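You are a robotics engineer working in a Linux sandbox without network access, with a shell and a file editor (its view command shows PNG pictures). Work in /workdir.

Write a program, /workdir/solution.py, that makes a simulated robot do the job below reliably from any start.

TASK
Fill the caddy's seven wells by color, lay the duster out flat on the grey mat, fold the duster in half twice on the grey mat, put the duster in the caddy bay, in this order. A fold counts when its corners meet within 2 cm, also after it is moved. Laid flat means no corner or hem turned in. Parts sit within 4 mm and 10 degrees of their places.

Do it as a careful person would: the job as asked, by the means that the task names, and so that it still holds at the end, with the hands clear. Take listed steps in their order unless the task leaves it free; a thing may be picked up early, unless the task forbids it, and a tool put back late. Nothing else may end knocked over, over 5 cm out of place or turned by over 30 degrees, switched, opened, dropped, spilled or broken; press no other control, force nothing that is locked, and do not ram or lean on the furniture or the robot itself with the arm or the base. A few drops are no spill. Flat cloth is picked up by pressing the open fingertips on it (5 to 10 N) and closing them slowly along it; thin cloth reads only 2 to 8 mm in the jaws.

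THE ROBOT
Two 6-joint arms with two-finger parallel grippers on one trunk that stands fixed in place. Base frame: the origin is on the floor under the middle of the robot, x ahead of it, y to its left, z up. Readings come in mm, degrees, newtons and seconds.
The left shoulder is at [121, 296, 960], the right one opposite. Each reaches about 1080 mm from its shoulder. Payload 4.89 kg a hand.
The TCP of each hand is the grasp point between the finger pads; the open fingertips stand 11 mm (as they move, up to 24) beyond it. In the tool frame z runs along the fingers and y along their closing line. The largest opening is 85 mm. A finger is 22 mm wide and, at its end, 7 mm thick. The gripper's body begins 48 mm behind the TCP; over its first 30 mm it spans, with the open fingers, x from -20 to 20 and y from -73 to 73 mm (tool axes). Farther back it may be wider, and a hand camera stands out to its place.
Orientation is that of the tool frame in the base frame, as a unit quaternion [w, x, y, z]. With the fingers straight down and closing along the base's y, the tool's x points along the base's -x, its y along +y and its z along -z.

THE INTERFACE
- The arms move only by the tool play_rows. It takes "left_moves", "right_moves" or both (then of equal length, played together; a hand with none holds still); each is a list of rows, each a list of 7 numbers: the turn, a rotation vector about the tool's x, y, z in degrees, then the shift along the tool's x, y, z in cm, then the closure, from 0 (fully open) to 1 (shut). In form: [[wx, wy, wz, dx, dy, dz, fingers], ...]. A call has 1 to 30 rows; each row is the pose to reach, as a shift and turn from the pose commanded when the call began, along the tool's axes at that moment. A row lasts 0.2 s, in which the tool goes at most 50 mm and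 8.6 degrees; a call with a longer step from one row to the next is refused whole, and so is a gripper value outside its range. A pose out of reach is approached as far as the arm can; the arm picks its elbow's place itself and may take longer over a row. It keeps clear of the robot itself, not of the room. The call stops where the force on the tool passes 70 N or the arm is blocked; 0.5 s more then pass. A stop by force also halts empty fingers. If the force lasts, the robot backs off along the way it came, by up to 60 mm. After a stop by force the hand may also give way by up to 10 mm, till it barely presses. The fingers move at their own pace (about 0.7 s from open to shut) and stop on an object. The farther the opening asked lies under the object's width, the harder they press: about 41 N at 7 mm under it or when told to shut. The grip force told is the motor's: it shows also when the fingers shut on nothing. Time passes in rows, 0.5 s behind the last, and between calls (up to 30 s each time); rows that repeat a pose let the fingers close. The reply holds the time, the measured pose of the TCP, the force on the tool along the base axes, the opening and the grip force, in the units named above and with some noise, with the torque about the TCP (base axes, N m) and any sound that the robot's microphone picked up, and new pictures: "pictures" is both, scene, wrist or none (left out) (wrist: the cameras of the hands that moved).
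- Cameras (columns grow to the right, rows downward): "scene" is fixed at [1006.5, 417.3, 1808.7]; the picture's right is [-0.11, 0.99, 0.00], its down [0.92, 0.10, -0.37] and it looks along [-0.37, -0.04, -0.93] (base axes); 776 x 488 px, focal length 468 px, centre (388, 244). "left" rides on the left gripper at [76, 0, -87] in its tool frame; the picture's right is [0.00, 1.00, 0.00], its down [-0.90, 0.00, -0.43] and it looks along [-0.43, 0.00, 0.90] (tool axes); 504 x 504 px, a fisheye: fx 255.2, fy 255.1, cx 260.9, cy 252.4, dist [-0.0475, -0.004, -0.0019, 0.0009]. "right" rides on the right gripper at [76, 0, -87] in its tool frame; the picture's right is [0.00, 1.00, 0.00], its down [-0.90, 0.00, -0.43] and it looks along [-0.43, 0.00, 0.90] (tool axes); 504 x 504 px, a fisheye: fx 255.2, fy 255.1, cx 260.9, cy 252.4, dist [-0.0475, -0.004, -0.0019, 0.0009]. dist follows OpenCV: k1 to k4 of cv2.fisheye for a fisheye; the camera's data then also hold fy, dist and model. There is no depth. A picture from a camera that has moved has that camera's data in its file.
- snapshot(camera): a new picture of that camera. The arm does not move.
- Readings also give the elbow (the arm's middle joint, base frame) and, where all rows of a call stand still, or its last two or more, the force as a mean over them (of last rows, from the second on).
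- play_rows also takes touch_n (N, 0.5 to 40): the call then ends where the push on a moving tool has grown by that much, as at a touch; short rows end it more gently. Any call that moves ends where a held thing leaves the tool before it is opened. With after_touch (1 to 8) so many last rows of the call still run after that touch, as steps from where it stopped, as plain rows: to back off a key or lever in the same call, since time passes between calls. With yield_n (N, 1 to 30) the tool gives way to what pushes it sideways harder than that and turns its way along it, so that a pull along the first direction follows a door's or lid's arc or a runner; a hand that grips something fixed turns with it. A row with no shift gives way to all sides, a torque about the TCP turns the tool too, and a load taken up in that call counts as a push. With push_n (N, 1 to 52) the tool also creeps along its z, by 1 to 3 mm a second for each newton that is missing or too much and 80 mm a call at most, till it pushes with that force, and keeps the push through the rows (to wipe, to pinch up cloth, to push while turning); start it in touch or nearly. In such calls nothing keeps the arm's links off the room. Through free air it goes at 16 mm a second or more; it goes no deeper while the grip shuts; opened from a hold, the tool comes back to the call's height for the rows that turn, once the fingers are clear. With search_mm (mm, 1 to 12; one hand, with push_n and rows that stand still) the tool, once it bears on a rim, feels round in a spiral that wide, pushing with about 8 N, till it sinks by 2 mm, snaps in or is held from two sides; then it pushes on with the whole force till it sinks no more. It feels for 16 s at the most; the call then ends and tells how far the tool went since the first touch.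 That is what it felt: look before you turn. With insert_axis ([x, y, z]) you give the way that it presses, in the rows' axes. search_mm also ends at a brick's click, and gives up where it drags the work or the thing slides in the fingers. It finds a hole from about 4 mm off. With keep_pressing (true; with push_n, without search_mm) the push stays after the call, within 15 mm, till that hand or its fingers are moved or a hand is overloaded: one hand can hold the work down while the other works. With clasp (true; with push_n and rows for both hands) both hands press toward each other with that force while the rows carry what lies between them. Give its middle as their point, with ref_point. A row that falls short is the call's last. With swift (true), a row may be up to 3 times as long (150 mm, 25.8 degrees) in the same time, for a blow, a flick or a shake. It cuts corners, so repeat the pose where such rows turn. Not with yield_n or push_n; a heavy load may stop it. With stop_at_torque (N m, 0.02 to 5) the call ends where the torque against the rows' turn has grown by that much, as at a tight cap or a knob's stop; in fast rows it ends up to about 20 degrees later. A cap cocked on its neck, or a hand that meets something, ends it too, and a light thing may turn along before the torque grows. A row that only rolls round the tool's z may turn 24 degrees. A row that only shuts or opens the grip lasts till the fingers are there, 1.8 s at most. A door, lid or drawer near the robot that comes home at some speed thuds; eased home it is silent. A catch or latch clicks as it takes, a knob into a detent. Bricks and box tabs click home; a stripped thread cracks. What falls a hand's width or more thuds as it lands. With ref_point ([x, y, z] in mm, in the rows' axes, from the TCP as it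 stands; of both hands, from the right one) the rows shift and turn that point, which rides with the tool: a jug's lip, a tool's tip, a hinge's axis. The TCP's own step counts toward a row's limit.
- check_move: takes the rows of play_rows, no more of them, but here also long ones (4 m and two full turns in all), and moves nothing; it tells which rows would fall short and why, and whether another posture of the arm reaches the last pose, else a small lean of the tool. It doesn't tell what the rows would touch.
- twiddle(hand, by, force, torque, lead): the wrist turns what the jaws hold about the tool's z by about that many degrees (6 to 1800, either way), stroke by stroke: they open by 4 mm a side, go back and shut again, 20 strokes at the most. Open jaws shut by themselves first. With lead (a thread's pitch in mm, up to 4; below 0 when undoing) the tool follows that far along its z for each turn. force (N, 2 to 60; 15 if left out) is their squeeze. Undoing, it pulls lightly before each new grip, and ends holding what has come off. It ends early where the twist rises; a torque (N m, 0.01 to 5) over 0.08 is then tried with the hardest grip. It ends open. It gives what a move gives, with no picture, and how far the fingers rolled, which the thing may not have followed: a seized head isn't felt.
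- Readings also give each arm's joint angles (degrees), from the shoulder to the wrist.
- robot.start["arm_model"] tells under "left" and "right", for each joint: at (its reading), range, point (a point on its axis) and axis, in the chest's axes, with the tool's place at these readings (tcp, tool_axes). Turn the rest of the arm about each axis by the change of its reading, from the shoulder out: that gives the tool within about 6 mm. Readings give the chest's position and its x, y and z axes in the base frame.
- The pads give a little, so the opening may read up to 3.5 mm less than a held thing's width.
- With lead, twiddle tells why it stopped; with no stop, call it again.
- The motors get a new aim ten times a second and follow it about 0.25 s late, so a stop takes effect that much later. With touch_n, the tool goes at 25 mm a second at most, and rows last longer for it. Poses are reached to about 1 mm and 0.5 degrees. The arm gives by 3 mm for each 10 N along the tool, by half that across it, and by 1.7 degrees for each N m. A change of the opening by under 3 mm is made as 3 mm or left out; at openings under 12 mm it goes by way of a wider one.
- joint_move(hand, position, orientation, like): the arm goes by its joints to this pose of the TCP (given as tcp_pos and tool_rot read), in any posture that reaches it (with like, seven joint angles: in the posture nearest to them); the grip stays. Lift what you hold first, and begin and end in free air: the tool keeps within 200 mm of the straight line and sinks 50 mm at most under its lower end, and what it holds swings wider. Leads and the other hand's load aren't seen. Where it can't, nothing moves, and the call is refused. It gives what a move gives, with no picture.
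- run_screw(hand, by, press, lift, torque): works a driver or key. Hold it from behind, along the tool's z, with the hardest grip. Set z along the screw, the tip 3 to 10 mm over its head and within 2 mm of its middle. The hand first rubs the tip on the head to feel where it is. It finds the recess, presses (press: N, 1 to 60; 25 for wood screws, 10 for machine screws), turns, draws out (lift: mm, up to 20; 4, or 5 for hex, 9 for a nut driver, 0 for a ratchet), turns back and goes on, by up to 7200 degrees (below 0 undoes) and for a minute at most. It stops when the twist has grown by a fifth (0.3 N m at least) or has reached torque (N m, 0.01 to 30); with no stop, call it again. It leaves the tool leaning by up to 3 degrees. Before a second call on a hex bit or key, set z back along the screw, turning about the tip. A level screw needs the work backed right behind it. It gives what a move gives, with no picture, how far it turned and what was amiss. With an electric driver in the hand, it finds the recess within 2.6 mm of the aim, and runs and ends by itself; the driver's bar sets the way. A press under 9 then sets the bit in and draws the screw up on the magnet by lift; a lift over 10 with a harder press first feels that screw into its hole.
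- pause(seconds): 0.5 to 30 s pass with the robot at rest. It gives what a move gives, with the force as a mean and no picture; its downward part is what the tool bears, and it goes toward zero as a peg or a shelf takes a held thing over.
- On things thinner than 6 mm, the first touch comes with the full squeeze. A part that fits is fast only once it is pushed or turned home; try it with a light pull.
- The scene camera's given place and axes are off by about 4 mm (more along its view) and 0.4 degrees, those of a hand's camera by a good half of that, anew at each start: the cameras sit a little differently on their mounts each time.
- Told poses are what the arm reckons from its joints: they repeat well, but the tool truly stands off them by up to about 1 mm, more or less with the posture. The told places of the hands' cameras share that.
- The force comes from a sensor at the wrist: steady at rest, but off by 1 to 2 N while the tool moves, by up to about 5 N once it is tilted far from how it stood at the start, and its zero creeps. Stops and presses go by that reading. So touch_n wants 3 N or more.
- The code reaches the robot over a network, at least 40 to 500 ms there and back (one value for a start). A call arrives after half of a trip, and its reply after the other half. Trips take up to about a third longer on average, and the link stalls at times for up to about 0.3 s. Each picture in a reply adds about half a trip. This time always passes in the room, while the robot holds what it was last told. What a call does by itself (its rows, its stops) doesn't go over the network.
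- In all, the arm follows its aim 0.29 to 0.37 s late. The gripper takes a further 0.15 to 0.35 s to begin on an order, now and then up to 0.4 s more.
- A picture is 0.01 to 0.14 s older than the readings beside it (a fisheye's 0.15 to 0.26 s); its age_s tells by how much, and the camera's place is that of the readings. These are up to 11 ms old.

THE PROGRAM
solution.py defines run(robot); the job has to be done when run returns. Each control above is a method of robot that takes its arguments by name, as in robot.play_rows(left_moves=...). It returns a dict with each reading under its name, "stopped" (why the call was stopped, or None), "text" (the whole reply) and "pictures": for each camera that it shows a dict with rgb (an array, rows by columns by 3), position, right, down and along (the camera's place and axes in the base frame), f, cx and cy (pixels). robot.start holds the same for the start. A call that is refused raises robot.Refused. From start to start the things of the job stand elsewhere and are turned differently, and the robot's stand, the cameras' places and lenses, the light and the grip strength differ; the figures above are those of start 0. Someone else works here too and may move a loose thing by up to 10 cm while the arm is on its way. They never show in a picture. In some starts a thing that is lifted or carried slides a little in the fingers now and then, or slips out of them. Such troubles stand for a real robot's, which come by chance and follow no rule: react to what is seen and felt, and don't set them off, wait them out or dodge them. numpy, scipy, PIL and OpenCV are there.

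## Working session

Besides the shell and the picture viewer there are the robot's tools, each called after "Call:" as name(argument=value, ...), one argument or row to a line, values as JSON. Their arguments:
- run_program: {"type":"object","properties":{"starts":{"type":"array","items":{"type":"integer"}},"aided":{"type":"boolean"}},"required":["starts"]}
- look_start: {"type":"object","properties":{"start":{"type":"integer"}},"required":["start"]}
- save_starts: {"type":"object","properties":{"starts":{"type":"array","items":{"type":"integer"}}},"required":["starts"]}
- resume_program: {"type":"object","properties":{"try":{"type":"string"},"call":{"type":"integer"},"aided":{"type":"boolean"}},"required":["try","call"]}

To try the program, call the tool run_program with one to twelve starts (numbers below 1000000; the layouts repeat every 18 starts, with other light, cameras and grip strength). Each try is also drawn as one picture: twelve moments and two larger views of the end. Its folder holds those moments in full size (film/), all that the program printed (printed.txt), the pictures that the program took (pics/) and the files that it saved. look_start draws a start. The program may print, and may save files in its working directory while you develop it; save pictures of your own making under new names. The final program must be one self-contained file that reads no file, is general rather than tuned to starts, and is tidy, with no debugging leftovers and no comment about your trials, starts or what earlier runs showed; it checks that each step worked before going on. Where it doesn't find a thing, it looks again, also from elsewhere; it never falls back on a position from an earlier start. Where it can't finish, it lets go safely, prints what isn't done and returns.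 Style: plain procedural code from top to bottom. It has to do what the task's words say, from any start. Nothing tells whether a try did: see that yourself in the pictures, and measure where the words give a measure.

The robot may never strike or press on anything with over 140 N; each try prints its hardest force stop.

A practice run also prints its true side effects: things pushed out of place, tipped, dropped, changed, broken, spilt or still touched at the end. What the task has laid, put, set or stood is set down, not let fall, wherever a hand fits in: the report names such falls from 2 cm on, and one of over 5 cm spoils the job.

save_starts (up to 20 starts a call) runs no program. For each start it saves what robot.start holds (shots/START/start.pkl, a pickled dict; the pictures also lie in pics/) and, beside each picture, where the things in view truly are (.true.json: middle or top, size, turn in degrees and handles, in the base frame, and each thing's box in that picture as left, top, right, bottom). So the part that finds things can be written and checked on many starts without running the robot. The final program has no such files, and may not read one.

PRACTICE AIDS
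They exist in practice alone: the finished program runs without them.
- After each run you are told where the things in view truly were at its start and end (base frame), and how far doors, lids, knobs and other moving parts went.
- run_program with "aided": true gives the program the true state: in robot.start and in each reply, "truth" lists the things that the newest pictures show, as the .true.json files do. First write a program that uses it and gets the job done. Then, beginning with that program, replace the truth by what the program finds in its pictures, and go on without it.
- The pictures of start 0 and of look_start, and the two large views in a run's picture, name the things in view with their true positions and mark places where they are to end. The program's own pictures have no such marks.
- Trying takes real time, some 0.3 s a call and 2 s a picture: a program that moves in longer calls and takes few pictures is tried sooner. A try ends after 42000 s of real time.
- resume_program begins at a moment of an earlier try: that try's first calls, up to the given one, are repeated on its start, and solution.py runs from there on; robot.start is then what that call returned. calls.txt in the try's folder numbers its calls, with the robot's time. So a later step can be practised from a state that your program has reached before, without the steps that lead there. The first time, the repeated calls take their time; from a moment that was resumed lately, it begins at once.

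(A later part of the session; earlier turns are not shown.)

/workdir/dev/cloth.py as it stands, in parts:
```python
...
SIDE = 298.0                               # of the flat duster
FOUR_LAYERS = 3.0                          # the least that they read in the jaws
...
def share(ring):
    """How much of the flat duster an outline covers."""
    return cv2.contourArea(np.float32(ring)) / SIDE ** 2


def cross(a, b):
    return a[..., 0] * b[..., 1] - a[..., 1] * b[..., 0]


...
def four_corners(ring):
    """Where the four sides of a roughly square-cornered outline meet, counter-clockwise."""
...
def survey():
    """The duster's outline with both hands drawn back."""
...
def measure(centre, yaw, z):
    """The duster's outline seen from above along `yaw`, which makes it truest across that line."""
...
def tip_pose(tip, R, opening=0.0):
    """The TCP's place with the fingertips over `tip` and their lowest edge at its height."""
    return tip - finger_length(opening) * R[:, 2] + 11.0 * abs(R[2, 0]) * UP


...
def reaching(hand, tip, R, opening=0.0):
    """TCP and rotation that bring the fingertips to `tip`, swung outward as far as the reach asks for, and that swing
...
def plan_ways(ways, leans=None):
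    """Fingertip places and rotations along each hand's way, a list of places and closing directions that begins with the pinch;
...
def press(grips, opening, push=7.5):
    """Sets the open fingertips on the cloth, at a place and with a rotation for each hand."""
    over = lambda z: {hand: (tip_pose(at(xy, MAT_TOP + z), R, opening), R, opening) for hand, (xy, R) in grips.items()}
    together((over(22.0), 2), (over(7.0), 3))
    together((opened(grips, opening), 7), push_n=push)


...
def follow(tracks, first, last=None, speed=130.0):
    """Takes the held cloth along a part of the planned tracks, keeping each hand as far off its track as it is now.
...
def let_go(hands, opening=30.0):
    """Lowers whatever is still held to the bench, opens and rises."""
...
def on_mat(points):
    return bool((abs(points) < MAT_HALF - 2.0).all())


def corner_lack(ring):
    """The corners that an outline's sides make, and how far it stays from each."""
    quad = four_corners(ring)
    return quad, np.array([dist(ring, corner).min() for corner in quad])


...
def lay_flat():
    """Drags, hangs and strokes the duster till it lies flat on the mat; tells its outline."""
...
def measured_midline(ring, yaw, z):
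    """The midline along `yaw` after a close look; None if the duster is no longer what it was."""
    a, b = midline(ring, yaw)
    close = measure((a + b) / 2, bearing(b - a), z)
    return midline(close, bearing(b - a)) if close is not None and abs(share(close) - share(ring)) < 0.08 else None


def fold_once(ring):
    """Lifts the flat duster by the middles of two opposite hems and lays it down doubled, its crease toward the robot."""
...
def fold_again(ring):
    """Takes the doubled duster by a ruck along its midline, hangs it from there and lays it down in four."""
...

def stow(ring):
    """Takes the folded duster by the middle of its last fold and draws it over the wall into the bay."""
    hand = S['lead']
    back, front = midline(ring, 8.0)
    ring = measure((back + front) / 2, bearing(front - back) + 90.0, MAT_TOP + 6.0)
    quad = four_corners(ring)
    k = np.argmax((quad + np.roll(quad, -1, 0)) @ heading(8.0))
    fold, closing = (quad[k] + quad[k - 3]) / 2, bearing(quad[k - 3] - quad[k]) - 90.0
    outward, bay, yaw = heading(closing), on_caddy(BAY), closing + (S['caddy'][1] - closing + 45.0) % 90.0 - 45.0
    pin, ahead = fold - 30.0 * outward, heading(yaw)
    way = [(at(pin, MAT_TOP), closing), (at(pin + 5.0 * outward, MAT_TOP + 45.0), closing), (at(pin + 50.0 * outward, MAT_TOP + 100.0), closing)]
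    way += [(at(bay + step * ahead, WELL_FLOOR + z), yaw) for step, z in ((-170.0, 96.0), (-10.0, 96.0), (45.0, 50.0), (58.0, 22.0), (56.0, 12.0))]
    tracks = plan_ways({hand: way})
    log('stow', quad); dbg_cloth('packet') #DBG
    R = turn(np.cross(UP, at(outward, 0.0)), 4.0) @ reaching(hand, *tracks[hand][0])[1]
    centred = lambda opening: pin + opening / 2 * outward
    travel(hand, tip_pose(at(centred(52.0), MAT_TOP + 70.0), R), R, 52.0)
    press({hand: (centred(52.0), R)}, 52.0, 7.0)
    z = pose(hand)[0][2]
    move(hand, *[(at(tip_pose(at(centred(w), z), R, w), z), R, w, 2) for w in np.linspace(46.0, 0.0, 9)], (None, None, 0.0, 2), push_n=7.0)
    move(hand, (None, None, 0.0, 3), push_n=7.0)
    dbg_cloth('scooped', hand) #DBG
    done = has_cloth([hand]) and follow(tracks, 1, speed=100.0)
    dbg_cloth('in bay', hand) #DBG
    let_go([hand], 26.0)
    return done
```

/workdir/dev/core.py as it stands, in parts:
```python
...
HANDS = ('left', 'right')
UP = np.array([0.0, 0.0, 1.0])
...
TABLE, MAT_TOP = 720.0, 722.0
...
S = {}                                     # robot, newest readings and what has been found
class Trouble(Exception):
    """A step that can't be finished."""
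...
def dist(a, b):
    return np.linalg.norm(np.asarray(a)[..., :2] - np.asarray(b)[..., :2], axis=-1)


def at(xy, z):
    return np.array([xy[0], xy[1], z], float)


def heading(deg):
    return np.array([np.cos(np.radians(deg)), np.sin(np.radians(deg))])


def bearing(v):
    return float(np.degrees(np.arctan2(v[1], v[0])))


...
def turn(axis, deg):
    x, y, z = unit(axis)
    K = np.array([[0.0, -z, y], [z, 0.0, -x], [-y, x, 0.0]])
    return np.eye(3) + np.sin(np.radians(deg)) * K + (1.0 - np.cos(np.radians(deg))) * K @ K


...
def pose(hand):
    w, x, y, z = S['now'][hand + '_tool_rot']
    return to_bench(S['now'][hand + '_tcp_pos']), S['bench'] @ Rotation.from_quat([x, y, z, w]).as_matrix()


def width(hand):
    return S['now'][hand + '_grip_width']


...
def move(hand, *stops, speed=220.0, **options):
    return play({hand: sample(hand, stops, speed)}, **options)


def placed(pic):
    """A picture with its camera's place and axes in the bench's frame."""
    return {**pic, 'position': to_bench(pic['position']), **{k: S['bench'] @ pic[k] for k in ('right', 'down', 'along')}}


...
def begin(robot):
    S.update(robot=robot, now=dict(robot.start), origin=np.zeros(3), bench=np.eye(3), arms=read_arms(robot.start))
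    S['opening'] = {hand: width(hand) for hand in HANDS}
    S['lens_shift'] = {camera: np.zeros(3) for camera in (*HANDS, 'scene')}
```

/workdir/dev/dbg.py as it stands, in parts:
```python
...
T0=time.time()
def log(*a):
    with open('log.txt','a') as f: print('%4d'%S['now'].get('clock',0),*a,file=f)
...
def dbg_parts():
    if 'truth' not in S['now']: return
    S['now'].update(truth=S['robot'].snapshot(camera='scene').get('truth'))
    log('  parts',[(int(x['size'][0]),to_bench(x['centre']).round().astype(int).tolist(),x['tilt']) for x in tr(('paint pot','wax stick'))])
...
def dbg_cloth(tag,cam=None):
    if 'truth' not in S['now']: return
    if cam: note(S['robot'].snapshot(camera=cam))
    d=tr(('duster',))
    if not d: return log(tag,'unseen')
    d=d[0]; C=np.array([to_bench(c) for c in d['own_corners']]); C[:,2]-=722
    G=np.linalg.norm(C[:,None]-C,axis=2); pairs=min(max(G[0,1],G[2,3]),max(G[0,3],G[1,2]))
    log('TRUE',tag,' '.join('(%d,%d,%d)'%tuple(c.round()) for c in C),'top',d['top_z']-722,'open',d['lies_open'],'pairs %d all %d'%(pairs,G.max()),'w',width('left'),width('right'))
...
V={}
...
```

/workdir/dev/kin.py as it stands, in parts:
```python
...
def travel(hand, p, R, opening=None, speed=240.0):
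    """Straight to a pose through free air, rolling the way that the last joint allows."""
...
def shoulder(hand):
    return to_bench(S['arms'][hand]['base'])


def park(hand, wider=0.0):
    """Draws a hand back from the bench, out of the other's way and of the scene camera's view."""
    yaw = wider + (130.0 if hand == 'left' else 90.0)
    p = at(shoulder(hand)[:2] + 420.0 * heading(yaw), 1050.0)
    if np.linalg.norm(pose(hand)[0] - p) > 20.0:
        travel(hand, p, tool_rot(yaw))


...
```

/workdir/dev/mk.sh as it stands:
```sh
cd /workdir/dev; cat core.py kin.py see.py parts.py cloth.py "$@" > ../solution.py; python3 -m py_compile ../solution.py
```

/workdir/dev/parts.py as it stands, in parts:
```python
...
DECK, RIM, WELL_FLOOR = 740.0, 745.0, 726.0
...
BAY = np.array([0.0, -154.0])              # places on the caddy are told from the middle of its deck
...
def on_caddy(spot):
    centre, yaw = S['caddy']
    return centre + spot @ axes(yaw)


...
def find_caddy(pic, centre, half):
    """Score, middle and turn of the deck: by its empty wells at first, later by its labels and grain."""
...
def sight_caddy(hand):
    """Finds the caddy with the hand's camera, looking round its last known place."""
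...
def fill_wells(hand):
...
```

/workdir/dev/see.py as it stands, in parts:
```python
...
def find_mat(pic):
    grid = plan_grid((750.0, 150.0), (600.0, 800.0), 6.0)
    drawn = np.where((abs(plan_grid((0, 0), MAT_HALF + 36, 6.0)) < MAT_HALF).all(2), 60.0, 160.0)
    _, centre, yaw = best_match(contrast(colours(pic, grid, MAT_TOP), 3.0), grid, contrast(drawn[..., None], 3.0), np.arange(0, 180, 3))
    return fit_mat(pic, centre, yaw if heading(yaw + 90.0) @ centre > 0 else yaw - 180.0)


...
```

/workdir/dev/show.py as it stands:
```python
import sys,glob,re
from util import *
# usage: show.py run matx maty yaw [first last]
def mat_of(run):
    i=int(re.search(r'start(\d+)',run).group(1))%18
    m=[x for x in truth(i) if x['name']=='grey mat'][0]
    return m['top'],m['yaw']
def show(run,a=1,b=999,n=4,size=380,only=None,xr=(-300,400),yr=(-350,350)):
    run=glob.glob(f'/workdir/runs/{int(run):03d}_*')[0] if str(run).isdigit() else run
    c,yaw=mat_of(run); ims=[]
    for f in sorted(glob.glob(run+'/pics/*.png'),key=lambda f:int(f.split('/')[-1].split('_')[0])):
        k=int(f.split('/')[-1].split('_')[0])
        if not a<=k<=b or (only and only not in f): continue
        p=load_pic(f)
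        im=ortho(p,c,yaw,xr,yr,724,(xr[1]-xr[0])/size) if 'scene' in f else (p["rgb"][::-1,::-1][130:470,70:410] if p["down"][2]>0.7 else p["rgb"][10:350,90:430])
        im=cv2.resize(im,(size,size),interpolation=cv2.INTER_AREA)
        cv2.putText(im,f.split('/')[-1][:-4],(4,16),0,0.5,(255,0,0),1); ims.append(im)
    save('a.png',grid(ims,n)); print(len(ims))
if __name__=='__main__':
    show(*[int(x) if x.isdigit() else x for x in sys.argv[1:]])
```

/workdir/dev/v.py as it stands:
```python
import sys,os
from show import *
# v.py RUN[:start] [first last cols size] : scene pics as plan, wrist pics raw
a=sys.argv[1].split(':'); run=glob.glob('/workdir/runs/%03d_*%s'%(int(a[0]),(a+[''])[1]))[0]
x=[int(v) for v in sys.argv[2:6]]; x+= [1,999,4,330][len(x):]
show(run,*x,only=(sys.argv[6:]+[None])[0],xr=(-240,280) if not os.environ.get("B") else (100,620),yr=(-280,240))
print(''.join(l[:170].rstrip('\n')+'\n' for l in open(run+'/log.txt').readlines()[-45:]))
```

```bash
cd /workdir/dev; python3 v.py 95:5 1 999 5 300
```

```text
18
 223 TRUE survey (172,-166,7) (-107,-201,13) (-148,90,8) (145,127,5) top 14.0 open 0.98 pairs 293 all 413 w 0.0 0.0
 234 fold 1 [ -4.94 109.62] [  34.53 -185.47]
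 234 TRUE flat (172,-166,7) (-107,-201,13) (-148,90,8) (145,127,5) top 14.0 open 0.98 pairs 293 all 413 w 0.0 0.0
 234   plan 0.0 None
 260   gathered [(8.3, 2.0), (7.1, 2.0)] 
 285 TRUE survey (163,-69,12) (164,-68,1) (-130,-28,4) (-127,-22,5) top 13.0 open 0.51 pairs 11 all 296 w 29.9 29.9
 285 0.498853070628857 [[136.0, -207.0], [153.0, -59.0], [-141.0, -18.0], [-160.0, -166.0]]
 305 ruck [  -3.45 -190.48] [ 15.48 -43.62]
 318 slid span01 17 span32 13 [-278.   42.   -3.] [-294.   40.    4.] w 85.3 29.6
 329   gathered [(1.3, 2.0)] 
 336 rucked span01 15 span32 12 [-246.   37.   -2.] [-254.   35.    5.] w 50.5 29.6
 348 back span01 2 span32 4 [-260.   35.   -5.] [-255.   34.    5.] w 85.3 29.6
 371 fold 2 [  -4.33 -183.85] [ 15.21 -38.72]
 371   plan 0.0 {'right': 20.0, 'left': -12.0}
 382 taken span01 3 span32 4 [-221.   31.   -8.] [-226.   30.    3.] w 3.5 60.3
 388 taken span01 4 span32 1 [-207.   36.   -6.] [-206.   31.    3.] w 3.5 3.2
 392 TRUE hanging (-61,-45,47) (-75,-47,42) (-76,-44,44) (-91,-43,45) top 191.0 open 0.07 pairs 15 all 30 w 3.5 3.2
 411 TRUE survey (33,-41,1) (27,-44,5) (23,-42,6) (23,-41,7) top 16.0 open 0.26 pairs 7 all 11 w 29.9 30.4
 411 0.24560926930536314 [[156.0, -182.0], [157.0, -37.0], [10.0, -34.0], [7.0, -186.0]]
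 428 stow [[ 168.68 -187.87]
 [ 168.12  -42.96]
 [  19.96  -39.75]
 [  17.46 -190.39]]
 428 TRUE packet (33,-41,1) (27,-44,5) (23,-42,6) (23,-41,7) top 16.0 open 0.26 pairs 7 all 11 w 0.0 30.4
 443 TRUE scooped (33,-41,1) (25,-43,5) (21,-41,6) (20,-41,7) top 26.0 open 0.23 pairs 8 all 14 w 3.2 30.4
 451 TRUE in bay (456,-29,5) (445,-35,11) (443,-35,11) (444,-38,14) top 37.0 open 0.24 pairs 13 all 17 w 3.2 30.4
 465 TRUE survey (456,-29,5) (444,-34,11) (443,-35,11) (443,-37,14) top 23.0 open 0.26 pairs 14 all 17 w 26.1 30.4
```

View /workdir/my/a.png

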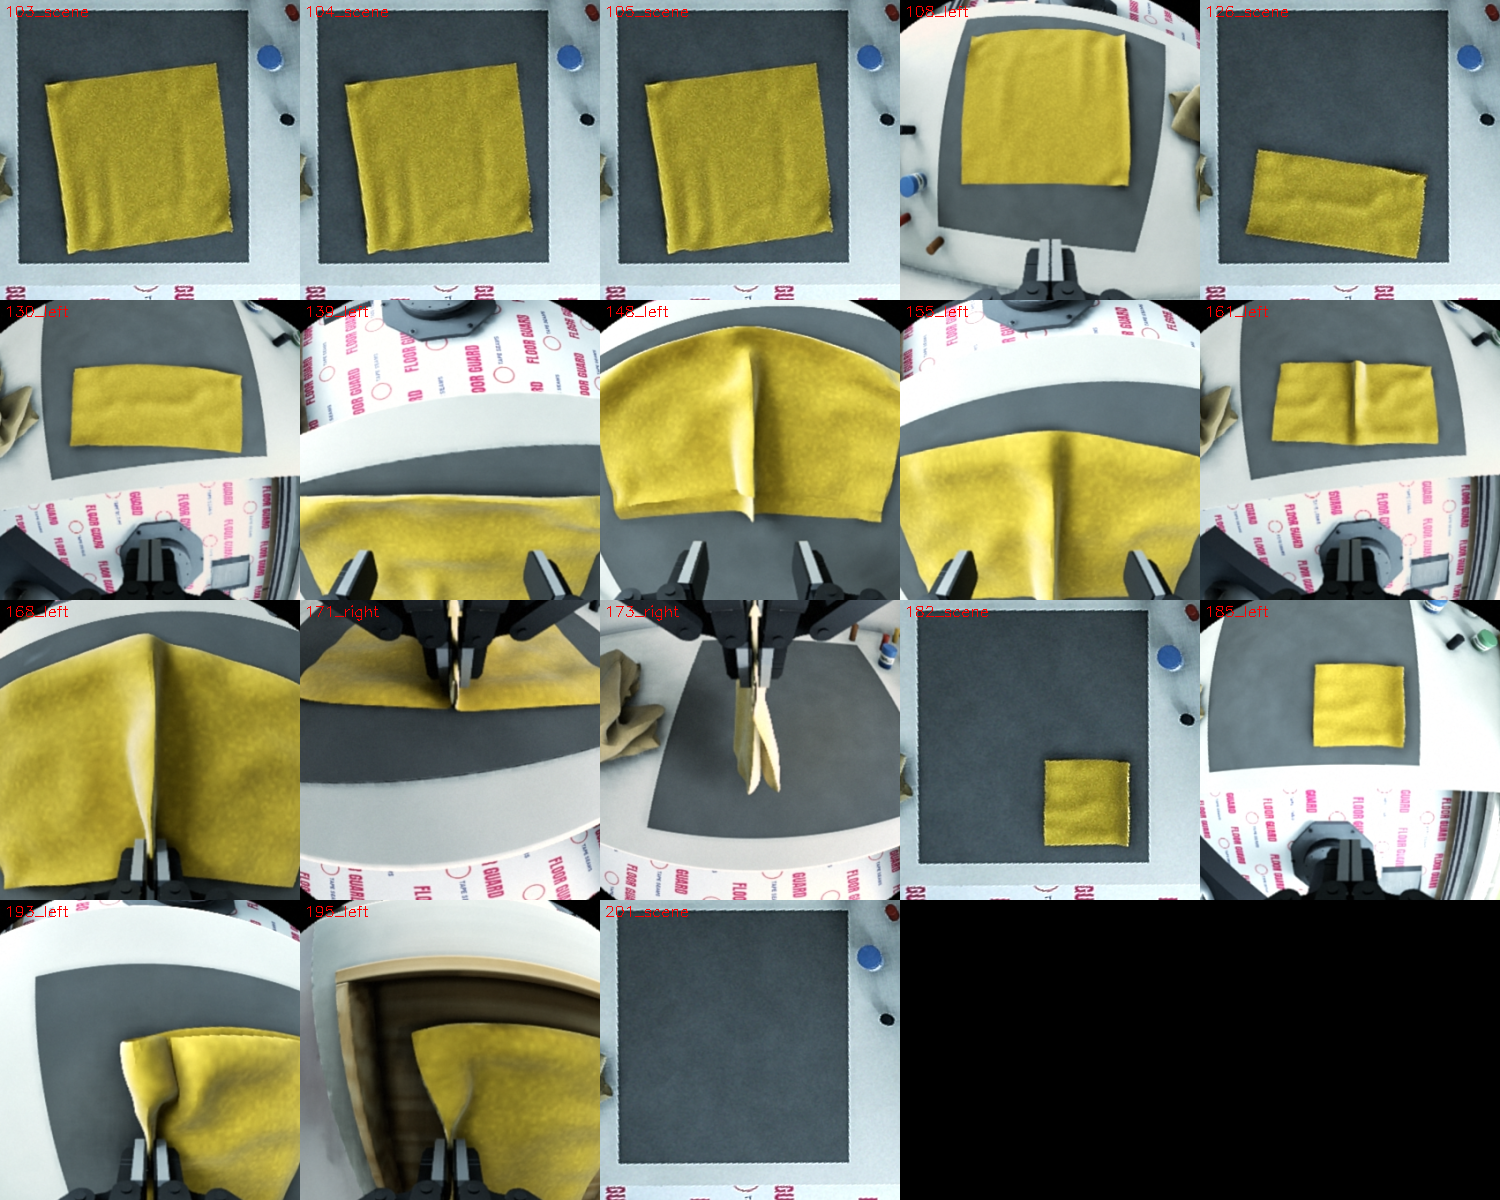

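```bash
cd /workdir/dev; python3 - <<'E'
s=open('cloth.py').read()
i=s.index('def stow(')
new='''def lies_folded(ring, long_side, slack):
    """Whether an outline is that of the duster folded with its layers on one another: a layer that is off sticks out."""
    if abs(share(ring) * 2.0 * SIDE / long_side - 1.0) > 0.2:
        return False
    quad, lack = corner_lack(ring)
    excess = np.sort(dist(quad, np.roll(quad, -1, 0))) - [SIDE / 2, SIDE / 2, long_side, long_side]
    dent = max(abs(cv2.pointPolygonTest(np.float32(quad), tuple(point), True)) for point in ring[::5])
    log('folded?', round(share(ring), 3), excess.round(1), lack.round(1), round(dent, 1)) #DBG
    return abs(excess).max() < slack and lack.max() < slack and dent < slack


def stow(ring):
    """Takes the folded duster by the middle of its last fold and draws it over the wall into the bay."""
    hand = S['lead']
    line = measured_midline(ring, 90.0, MAT_TOP + 6.0)
    if line is None:
        return
    closing = bearing(line[1] - line[0]) - 90.0
    outward, bay, yaw = heading(closing), on_caddy(BAY), closing + (S['caddy'][1] - closing + 45.0) % 90.0 - 45.0
    quad = four_corners(S['ring'])
    k = np.argmax((quad + np.roll(quad, -1, 0)) @ outward)
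    fold, closing = (quad[k] + quad[k - 3]) / 2, bearing(quad[k - 3] - quad[k]) - 90.0
    outward = heading(closing)
    pin, ahead = fold - 30.0 * outward, heading(yaw)
    way = [(at(pin, MAT_TOP), closing), (at(pin + 5.0 * outward, MAT_TOP + 45.0), closing), (at(pin + 50.0 * outward, MAT_TOP + 100.0), closing)]
    way += [(at(bay + step * ahead, WELL_FLOOR + z), yaw) for step, z in ((-170.0, 96.0), (-10.0, 96.0), (45.0, 50.0), (58.0, 22.0), (56.0, 12.0))]
    tracks = plan_ways({hand: way})
    log('stow', quad.round().tolist(), bay, yaw, bool(tracks)); dbg_cloth('packet') #DBG
    if not tracks:
        return
    R = turn(np.cross(UP, at(outward, 0.0)), 4.0) @ reaching(hand, *tracks[hand][0])[1]
    centred = lambda opening: pin + opening / 2 * outward
    travel(hand, tip_pose(at(centred(52.0), MAT_TOP + 70.0), R), R, 52.0)
    press({hand: (centred(52.0), R)}, 52.0, 7.0)
    z = pose(hand)[0][2]
    move(hand, *[(at(tip_pose(at(centred(w), z), R, w), z), R, w, 2) for w in np.linspace(46.0, 0.0, 9)], (None, None, 0.0, 2), push_n=7.0)
    move(hand, (None, None, 0.0, 3), push_n=7.0)
    dbg_cloth('scooped', hand) #DBG
    if width(hand) > FOUR_LAYERS:
        follow(tracks, 1, speed=100.0)
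    let_go([hand], 26.0)
'''
s=s[:i]+new
s=s.replace("    close = measure((a + b) / 2, bearing(b - a), z)\n","    close = S['ring'] = measure((a + b) / 2, bearing(b - a), z)\n    if close is not None: log('close', (dist(four_corners(close), np.roll(four_corners(close), -1, 0))).round(1)) #DBG\n")
open('cloth.py','w').write(s)
E
cat > main.py <<'E'


# ---------------------------------------------------------------- the job

def find_bench():
    """Sets the bench's frame on the mat, finds the caddy roughly and chooses the hands."""
    centre, yaw, _ = find_mat(placed(S['robot'].start['pictures']['scene']))
    S.update(origin=at(centre, 0.0), bench=turn(UP, -yaw))
    S['caddy'] = find_caddy(placed(S['robot'].start['pictures']['scene']), (0.0, 50.0), (750.0, 330.0))[1:]
    S['oblique'] = dist(shoulder('right'), (0.0, 0.0)) > 1000.0
    S['lead'] = 'left' if S['oblique'] else 'right'


def put_duster_away(hand):
    for _ in range(V.get('rounds', 2)):
        fold_once(lay_flat())
        ring = survey()
        if not (lies_folded(ring, SIDE, 14.0) and on_mat(ring)):
            continue
        fold_again(ring)
        ring = survey()
        if not (lies_folded(ring, SIDE / 2, 14.0) and on_mat(ring)):
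            continue
        sight_caddy(hand)
        park(hand)
        stow(ring)
        ring = survey()
        return
    raise Trouble('the duster is not folded')


def run(robot):
    begin(robot)
    try:
        find_bench()
        hand = min(HANDS, key=lambda h: dist(shoulder(h), S['caddy'][0]))
        park('left' if hand == 'right' else 'right')
        fill_wells(hand)
        log('WELLS'); dbg_parts() #DBG
        put_duster_away(hand)
    except Trouble as trouble:
        print('Not done:', trouble)
        log('TROUBLE', trouble) #DBG
    log('END', time.time() - T0) #DBG
E
sh mk.sh dbg.py main.py
```

```text
(no output)
```

Call:
run_program(
  starts=[37,38,39,40,42,44,45,47],
  aided=true,
)

```text
start 37: the program ran to its end; ended at 866 s after 398 calls; force stops 0; side effects: none; picture: runs/096_start37/film.png
truly, at the start (base frame, mm): paint pot middle [1037.0, -258.0, 746.0], turned 143.0 degrees; paint pot middle [923.0, -332.0, 746.0], turned -59.0 degrees; paint pot middle [851.0, -309.0, 746.0], turned 107.0 degrees; wax stick middle [900.0, -214.0, 745.0], turned -147.0 degrees; wax stick middle [949.0, -225.0, 745.0], turned -159.0 degrees; wax stick middle [1001.0, -323.0, 745.0], turned 23.0 degrees; wax stick middle [954.0, -394.0, 745.0], turned -109.0 degrees; duster middle [661.0, -273.0, 737.0], its own corners [[632.0, -238.0, 721.0], [553.0, -273.0, 721.0], [792.0, -291.0, 721.0], [759.0, -190.0, 722.0]], 32% lying open; grey mat top [798.0, 25.0, 722.0], turned -90.0 degrees; caddy bay top [686.0, -483.0, 726.0], turned -90.0 degrees; touch-up caddy middle [748.0, -483.0, 738.0], turned -90.0 degrees
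truly, at the end (base frame, mm): paint pot middle [880.0, -415.0, 752.0], turned 124.0 degrees; paint pot middle [879.0, -483.0, 752.0], turned -71.0 degrees; paint pot middle [879.0, -551.0, 752.0], turned 95.0 degrees; wax stick middle [816.0, -408.0, 751.0], turned -159.0 degrees; wax stick middle [816.0, -459.0, 751.0], turned -177.0 degrees; wax stick middle [816.0, -508.0, 751.0], turned 11.0 degrees; wax stick middle [816.0, -558.0, 751.0], turned -121.0 degrees; duster middle [745.0, -64.0, 735.0], its own corners [[770.0, 30.0, 760.0], [721.0, -213.0, 721.0], [798.0, -106.0, 725.0], [764.0, 95.0, 723.0]], 35% lying open; grey mat top [798.0, 25.0, 722.0], turned -90.0 degrees; caddy bay top [686.0, -483.0, 726.0], turned -90.0 degrees; touch-up caddy middle [748.0, -483.0, 738.0], turned -90.0 degrees
Not done: the duster does not lie flat

start 38: the program ran to its end; ended at 1704 s after 611 calls; force stops 0; side effects: none; picture: runs/096_start38/film.png
truly, at the start (base frame, mm): paint pot middle [976.0, 505.0, 746.0], turned -54.0 degrees; paint pot middle [882.0, 413.0, 746.0], turned -129.0 degrees; paint pot middle [1037.0, 422.0, 746.0], turned 6.0 degrees; wax stick middle [801.0, 396.0, 745.0], turned -110.0 degrees; wax stick middle [822.0, 462.0, 745.0], turned 156.0 degrees; wax stick middle [890.0, 506.0, 745.0], turned -163.0 degrees; wax stick middle [864.0, 334.0, 745.0], turned 61.0 degrees; duster middle [702.0, 249.0, 734.0], its own corners [[645.0, 282.0, 721.0], [618.0, 176.0, 721.0], [809.0, 311.0, 722.0], [704.0, 382.0, 722.0]], 36% lying open; grey mat top [582.0, 547.0, 722.0], turned -45.0 degrees; caddy bay top [862.0, 108.0, 726.0], turned -45.0 degrees
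truly, at the end (base frame, mm): paint pot middle [951.0, 294.0, 752.0], turned -66.0 degrees; paint pot middle [998.0, 245.0, 752.0], turned -142.0 degrees; paint pot middle [1048.0, 197.0, 752.0], turned 0.0 degrees; wax stick middle [900.0, 253.0, 751.0], turned -122.0 degrees; wax stick middle [936.0, 218.0, 751.0], turned 138.0 degrees; wax stick middle [971.0, 182.0, 751.0], turned 173.0 degrees; wax stick middle [1007.0, 147.0, 751.0], turned 162.0 degrees; duster middle [545.0, 522.0, 725.0], its own corners [[568.0, 319.0, 723.0], [369.0, 490.0, 723.0], [530.0, 712.0, 723.0], [732.0, 549.0, 736.0]], 88% lying open; grey mat top [582.0, 547.0, 722.0], turned -45.0 degrees; caddy bay top [862.0, 108.0, 726.0], turned -45.0 degrees; folded work shorts middle [71.0, 1007.0, 744.0], turned -44.0 degrees; folded work shorts middle [63.0, 1006.0, 728.0], turned -46.0 degrees
Not done: the duster does not lie flat

start 39: the program ran to its end; ended at 1028 s after 418 calls; force stops 0; side effects: none; picture: runs/096_start39/film.png
truly, at the start (base frame, mm): paint pot middle [931.0, -249.0, 746.0], turned -151.0 degrees; paint pot middle [926.0, -325.0, 746.0], turned 73.0 degrees; paint pot middle [1018.0, -252.0, 746.0], turned 13.0 degrees; wax stick middle [869.0, -263.0, 745.0], turned -116.0 degrees; wax stick middle [827.0, -264.0, 745.0], turned -18.0 degrees; wax stick middle [1026.0, -364.0, 745.0], turned 45.0 degrees; wax stick middle [830.0, -346.0, 745.0], turned -105.0 degrees; duster middle [654.0, -272.0, 735.0], its own corners [[638.0, -208.0, 721.0], [557.0, -256.0, 721.0], [773.0, -309.0, 721.0], [727.0, -180.0, 722.0]], 32% lying open; grey mat top [798.0, 25.0, 722.0], turned -90.0 degrees; caddy bay top [686.0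, -483.0, 726.0], turned -90.0 degrees; touch-up caddy middle [748.0, -483.0, 738.0], turned -90.0 degrees
truly, at the end (base frame, mm): paint pot middle [881.0, -414.0, 752.0], turned -163.0 degrees; paint pot middle [881.0, -482.0, 752.0], turned 61.0 degrees; paint pot middle [882.0, -550.0, 752.0], turned -5.0 degrees; wax stick middle [816.0, -407.0, 751.0], turned -128.0 degrees; wax stick middle [817.0, -457.0, 751.0], turned -36.0 degrees; wax stick middle [817.0, -507.0, 751.0], turned 33.0 degrees; wax stick middle [816.0, -558.0, 751.0], turned -123.0 degrees; duster middle [753.0, 22.0, 724.0], its own corners [[893.0, 167.0, 734.0], [896.0, -118.0, 737.0], [615.0, -127.0, 736.0], [616.0, 158.0, 726.0]], 97% lying open; grey mat top [798.0, 25.0, 722.0], turned -90.0 degrees; caddy bay top [686.0, -483.0, 726.0], turned -90.0 degrees; touch-up caddy middle [748.0, -483.0, 738.0], turned -90.0 degrees
Not done: the duster does not lie flat

start 40: the program ran to its end; ended at 280 s after 145 calls; force stops 0; side effects: none; picture: runs/096_start40/film.png
truly, at the start (base frame, mm): paint pot middle [943.0, 476.0, 746.0], turned 171.0 degrees; paint pot middle [767.0, 414.0, 746.0], turned -110.0 degrees; paint pot middle [876.0, 512.0, 746.0], turned -42.0 degrees; wax stick middle [897.0, 418.0, 745.0], turned -79.0 degrees; wax stick middle [1024.0, 444.0, 745.0], turned -57.0 degrees; wax stick middle [818.0, 451.0, 745.0], turned 143.0 degrees; wax stick middle [993.0, 343.0, 745.0], turned 149.0 degrees; duster middle [702.0, 254.0, 734.0], its own corners [[618.0, 275.0, 721.0], [609.0, 188.0, 721.0], [796.0, 315.0, 721.0], [699.0, 380.0, 728.0]], 37% lying open; grey mat top [582.0, 547.0, 722.0], turned -45.0 degrees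; caddy bay top [862.0, 108.0, 726.0], turned -45.0 degrees
truly, at the end (base frame, mm): paint pot middle [951.0, 294.0, 752.0], turned 159.0 degrees; paint pot middle [767.0, 414.0, 746.0], turned -110.0 degrees; paint pot middle [1047.0, 197.0, 752.0], turned -61.0 degrees; wax stick middle [900.0, 252.0, 751.0], turned -91.0 degrees; wax stick middle [936.0, 217.0, 751.0], turned -70.0 degrees; wax stick middle [971.0, 183.0, 751.0], turned 125.0 degrees; wax stick middle [1007.0, 146.0, 751.0], turned 137.0 degrees; duster middle [702.0, 254.0, 734.0], its own corners [[618.0, 275.0, 721.0], [609.0, 188.0, 721.0], [796.0, 315.0, 721.0], [699.0, 380.0, 728.0]], 37% lying open; grey mat top [582.0, 547.0, 722.0], turned -45.0 degrees; caddy bay top [862.0, 108.0, 726.0], turned -45.0 degrees; touch-up caddy middle [906.0, 152.0, 738.0], turned -45.0 degrees
Not done: 1 of the wells are not filled

start 42: the program ran to its end; ended at 1004 s after 400 calls; force stops 0; side effects: none; picture: runs/096_start42/film.png
truly, at the start (base frame, mm): paint pot middle [918.0, -287.0, 746.0], turned 0.0 degrees; paint pot middle [859.0, -245.0, 746.0], turned -91.0 degrees; paint pot middle [976.0, -399.0, 746.0], turned 124.0 degrees; wax stick middle [851.0, -353.0, 745.0], turned -121.0 degrees; wax stick middle [915.0, -385.0, 745.0], turned 36.0 degrees; wax stick middle [990.0, -343.0, 745.0], turned 77.0 degrees; wax stick middle [832.0, -303.0, 745.0], turned -73.0 degrees; duster middle [671.0, -317.0, 735.0], its own corners [[634.0, -251.0, 721.0], [564.0, -301.0, 721.0], [776.0, -351.0, 721.0], [789.0, -227.0, 722.0]], 37% lying open; grey mat top [798.0, -25.0, 722.0], turned -90.0 degrees; caddy bay top [686.0, -533.0, 726.0],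 turned -90.0 degrees; touch-up caddy middle [748.0, -533.0, 738.0], turned -90.0 degrees
truly, at the end (base frame, mm): paint pot middle [880.0, -465.0, 752.0], turned -11.0 degrees; paint pot middle [880.0, -533.0, 752.0], turned -109.0 degrees; paint pot middle [880.0, -602.0, 752.0], turned 124.0 degrees; wax stick middle [816.0, -459.0, 751.0], turned -138.0 degrees; wax stick middle [815.0, -508.0, 751.0], turned 30.0 degrees; wax stick middle [816.0, -558.0, 751.0], turned 59.0 degrees; wax stick middle [816.0, -608.0, 751.0], turned -91.0 degrees; duster middle [681.0, -135.0, 725.0], its own corners [[756.0, -72.0, 731.0], [749.0, -65.0, 723.0], [751.0, -64.0, 724.0], [749.0, -65.0, 727.0]], 26% lying open; grey mat top [798.0, -25.0, 722.0], turned -90.0 degrees; caddy bay top [686.0, -533.0, 726.0], turned -90.0 degrees

start 44: the program ran to its end; ended at 1142 s after 447 calls; force stops 0; side effects: none; picture: runs/096_start44/film.png
truly, at the start (base frame, mm): paint pot middle [954.0, 484.0, 746.0], turned 107.0 degrees; paint pot middle [877.0, 432.0, 746.0], turned 144.0 degrees; paint pot middle [829.0, 476.0, 746.0], turned -65.0 degrees; wax stick middle [841.0, 364.0, 745.0], turned 125.0 degrees; wax stick middle [800.0, 432.0, 745.0], turned -42.0 degrees; wax stick middle [1023.0, 472.0, 745.0], turned 164.0 degrees; wax stick middle [812.0, 393.0, 745.0], turned -44.0 degrees; duster middle [708.0, 234.0, 736.0], its own corners [[627.0, 238.0, 721.0], [631.0, 159.0, 721.0], [794.0, 302.0, 721.0], [736.0, 354.0, 722.0]], 32% lying open; grey mat top [582.0, 547.0, 722.0], turned -45.0 degrees; caddy bay top [862.0, 108.0, 726.0], turned -45.0 degrees; work shorts middle [310.0, 776.0, 746.0], its own corners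 (two of the hem, then the upper outer ends) [[384.0, 811.0, 721.0], [265.0, 680.0, 721.0], [314.0, 787.0, 741.0], [342.0, 773.0, 748.0]], the middle of its top edge [389.0, 798.0, 744.0], 21% lying open
truly, at the end (base frame, mm): paint pot middle [952.0, 293.0, 752.0], turned 95.0 degrees; paint pot middle [999.0, 245.0, 752.0], turned 126.0 degrees; wax stick middle [901.0, 253.0, 751.0], turned 118.0 degrees; wax stick middle [936.0, 218.0, 751.0], turned -54.0 degrees; wax stick middle [971.0, 182.0, 751.0], turned 145.0 degrees; wax stick middle [1007.0, 147.0, 751.0], turned -69.0 degrees; duster middle [590.0, 498.0, 734.0], its own corners [[724.0, 432.0, 723.0], [724.0, 473.0, 723.0], [485.0, 627.0, 729.0], [505.0, 500.0, 730.0]], 40% lying open; grey mat top [582.0, 547.0, 722.0], turned -45.0 degrees; caddy bay top [862.0, 108.0, 726.0], turned -45.0 degrees; work shorts middle [310.0, 776.0, 746.0], its own corners (two of the hem, then the upper outer ends) [[384.0, 811.0, 721.0], [265.0, 680.0, 721.0], [314.0, 787.0, 741.0], [342.0, 773.0, 748.0]], the middle of its top edge [389.0, 798.0, 744.0], 21% lying open
Not done: the duster does not lie flat

start 45: the program ran to its end; ended at 1047 s after 407 calls; force stops 0; side effects: none; picture: runs/096_start45/film.png
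truly, at the start (base frame, mm): paint pot middle [837.0, -381.0, 746.0], turned 84.0 degrees; paint pot middle [1025.0, -562.0, 746.0], turned 155.0 degrees; paint pot middle [904.0, -408.0, 746.0], turned 91.0 degrees; wax stick middle [984.0, -450.0, 745.0], turned -4.0 degrees; wax stick middle [885.0, -361.0, 745.0], turned -100.0 degrees; wax stick middle [1026.0, -389.0, 745.0], turned -118.0 degrees; wax stick middle [877.0, -459.0, 745.0], turned -95.0 degrees; duster middle [692.0, -421.0, 735.0], its own corners [[646.0, -349.0, 721.0], [598.0, -427.0, 720.0], [822.0, -448.0, 721.0], [801.0, -346.0, 722.0]], 34% lying open; grey mat top [798.0, -125.0, 722.0], turned -90.0 degrees; caddy bay top [686.0, -633.0, 726.0], turned -90.0 degrees; touch-up caddy middle [748.0, -633.0, 738.0], turned -90.0 degrees
truly, at the end (base frame, mm): paint pot middle [881.0, -566.0, 752.0], turned 58.0 degrees; paint pot middle [880.0, -634.0, 752.0], turned 147.0 degrees; paint pot middle [879.0, -702.0, 752.0], turned 73.0 degrees; wax stick middle [816.0, -558.0, 751.0], turned -16.0 degrees; wax stick middle [815.0, -609.0, 751.0], turned -118.0 degrees; wax stick middle [816.0, -659.0, 751.0], turned -136.0 degrees; wax stick middle [815.0, -708.0, 751.0], turned -120.0 degrees; duster middle [777.0, -147.0, 724.0], its own corners [[905.0, 6.0, 735.0], [910.0, -272.0, 723.0], [643.0, -305.0, 726.0], [631.0, -7.0, 723.0]], 93% lying open; grey mat top [798.0, -125.0, 722.0], turned -90.0 degrees; caddy bay top [686.0, -633.0, 726.0], turned -90.0 degrees
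Not done: the duster does not lie flat

start 47: the program ran to its end; ended at 1271 s after 518 calls; force stops 0; side effects: none; picture: runs/096_start47/film.png
truly, at the start (base frame, mm): paint pot middle [878.0, 428.0, 746.0], turned -40.0 degrees; paint pot middle [924.0, 493.0, 746.0], turned 109.0 degrees; paint pot middle [976.0, 416.0, 746.0], turned 28.0 degrees; wax stick middle [830.0, 451.0, 745.0], turned 123.0 degrees; wax stick middle [1029.0, 340.0, 745.0], turned 178.0 degrees; wax stick middle [796.0, 419.0, 745.0], turned 172.0 degrees; wax stick middle [864.0, 327.0, 745.0], turned -44.0 degrees; duster middle [693.0, 249.0, 733.0], its own corners [[626.0, 272.0, 721.0], [609.0, 181.0, 721.0], [793.0, 318.0, 722.0], [709.0, 378.0, 722.0]], 37% lying open; grey mat top [582.0, 547.0, 722.0], turned -45.0 degrees; caddy bay top [862.0, 108.0, 726.0], turned -45.0 degrees; work shorts middle [310.0, 776.0, 746.0], its own corners (two of the hem, then the upper outer ends) [[384.0, 811.0, 721.0], [265.0, 680.0, 721.0], [314.0, 787.0, 741.0], [342.0, 773.0, 748.0]], the middle of its top edge [389.0, 798.0, 744.0], 21% lying open
truly, at the end (base frame, mm): paint pot middle [951.0, 294.0, 752.0], turned -52.0 degrees; paint pot middle [998.0, 246.0, 752.0], turned 97.0 degrees; paint pot middle [1046.0, 198.0, 752.0], turned 22.0 degrees; wax stick middle [901.0, 254.0, 751.0], turned 113.0 degrees; wax stick middle [936.0, 218.0, 751.0], turned 171.0 degrees; wax stick middle [972.0, 182.0, 751.0], turned 161.0 degrees; wax stick middle [1007.0, 148.0, 751.0], turned -56.0 degrees; duster middle [518.0, 450.0, 726.0], its own corners [[651.0, 359.0, 723.0], [634.0, 397.0, 723.0], [523.0, 595.0, 724.0], [478.0, 603.0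, 723.0]], 50% lying open; grey mat top [582.0, 547.0, 722.0], turned -45.0 degrees; caddy bay top [862.0, 108.0, 726.0], turned -45.0 degrees; folded work shorts middle [71.0, 1007.0, 744.0], turned -44.0 degrees; folded work shorts middle [63.0, 1006.0, 728.0], turned -46.0 degrees; work shorts middle [310.0, 776.0, 746.0], its own corners (two of the hem, then the upper outer ends) [[384.0, 811.0, 721.0], [265.0, 680.0, 721.0], [314.0, 787.0, 741.0], [342.0, 773.0, 748.0]], the middle of its top edge [389.0, 798.0, 744.0], 21% lying open
Not done: the duster is not folded
```

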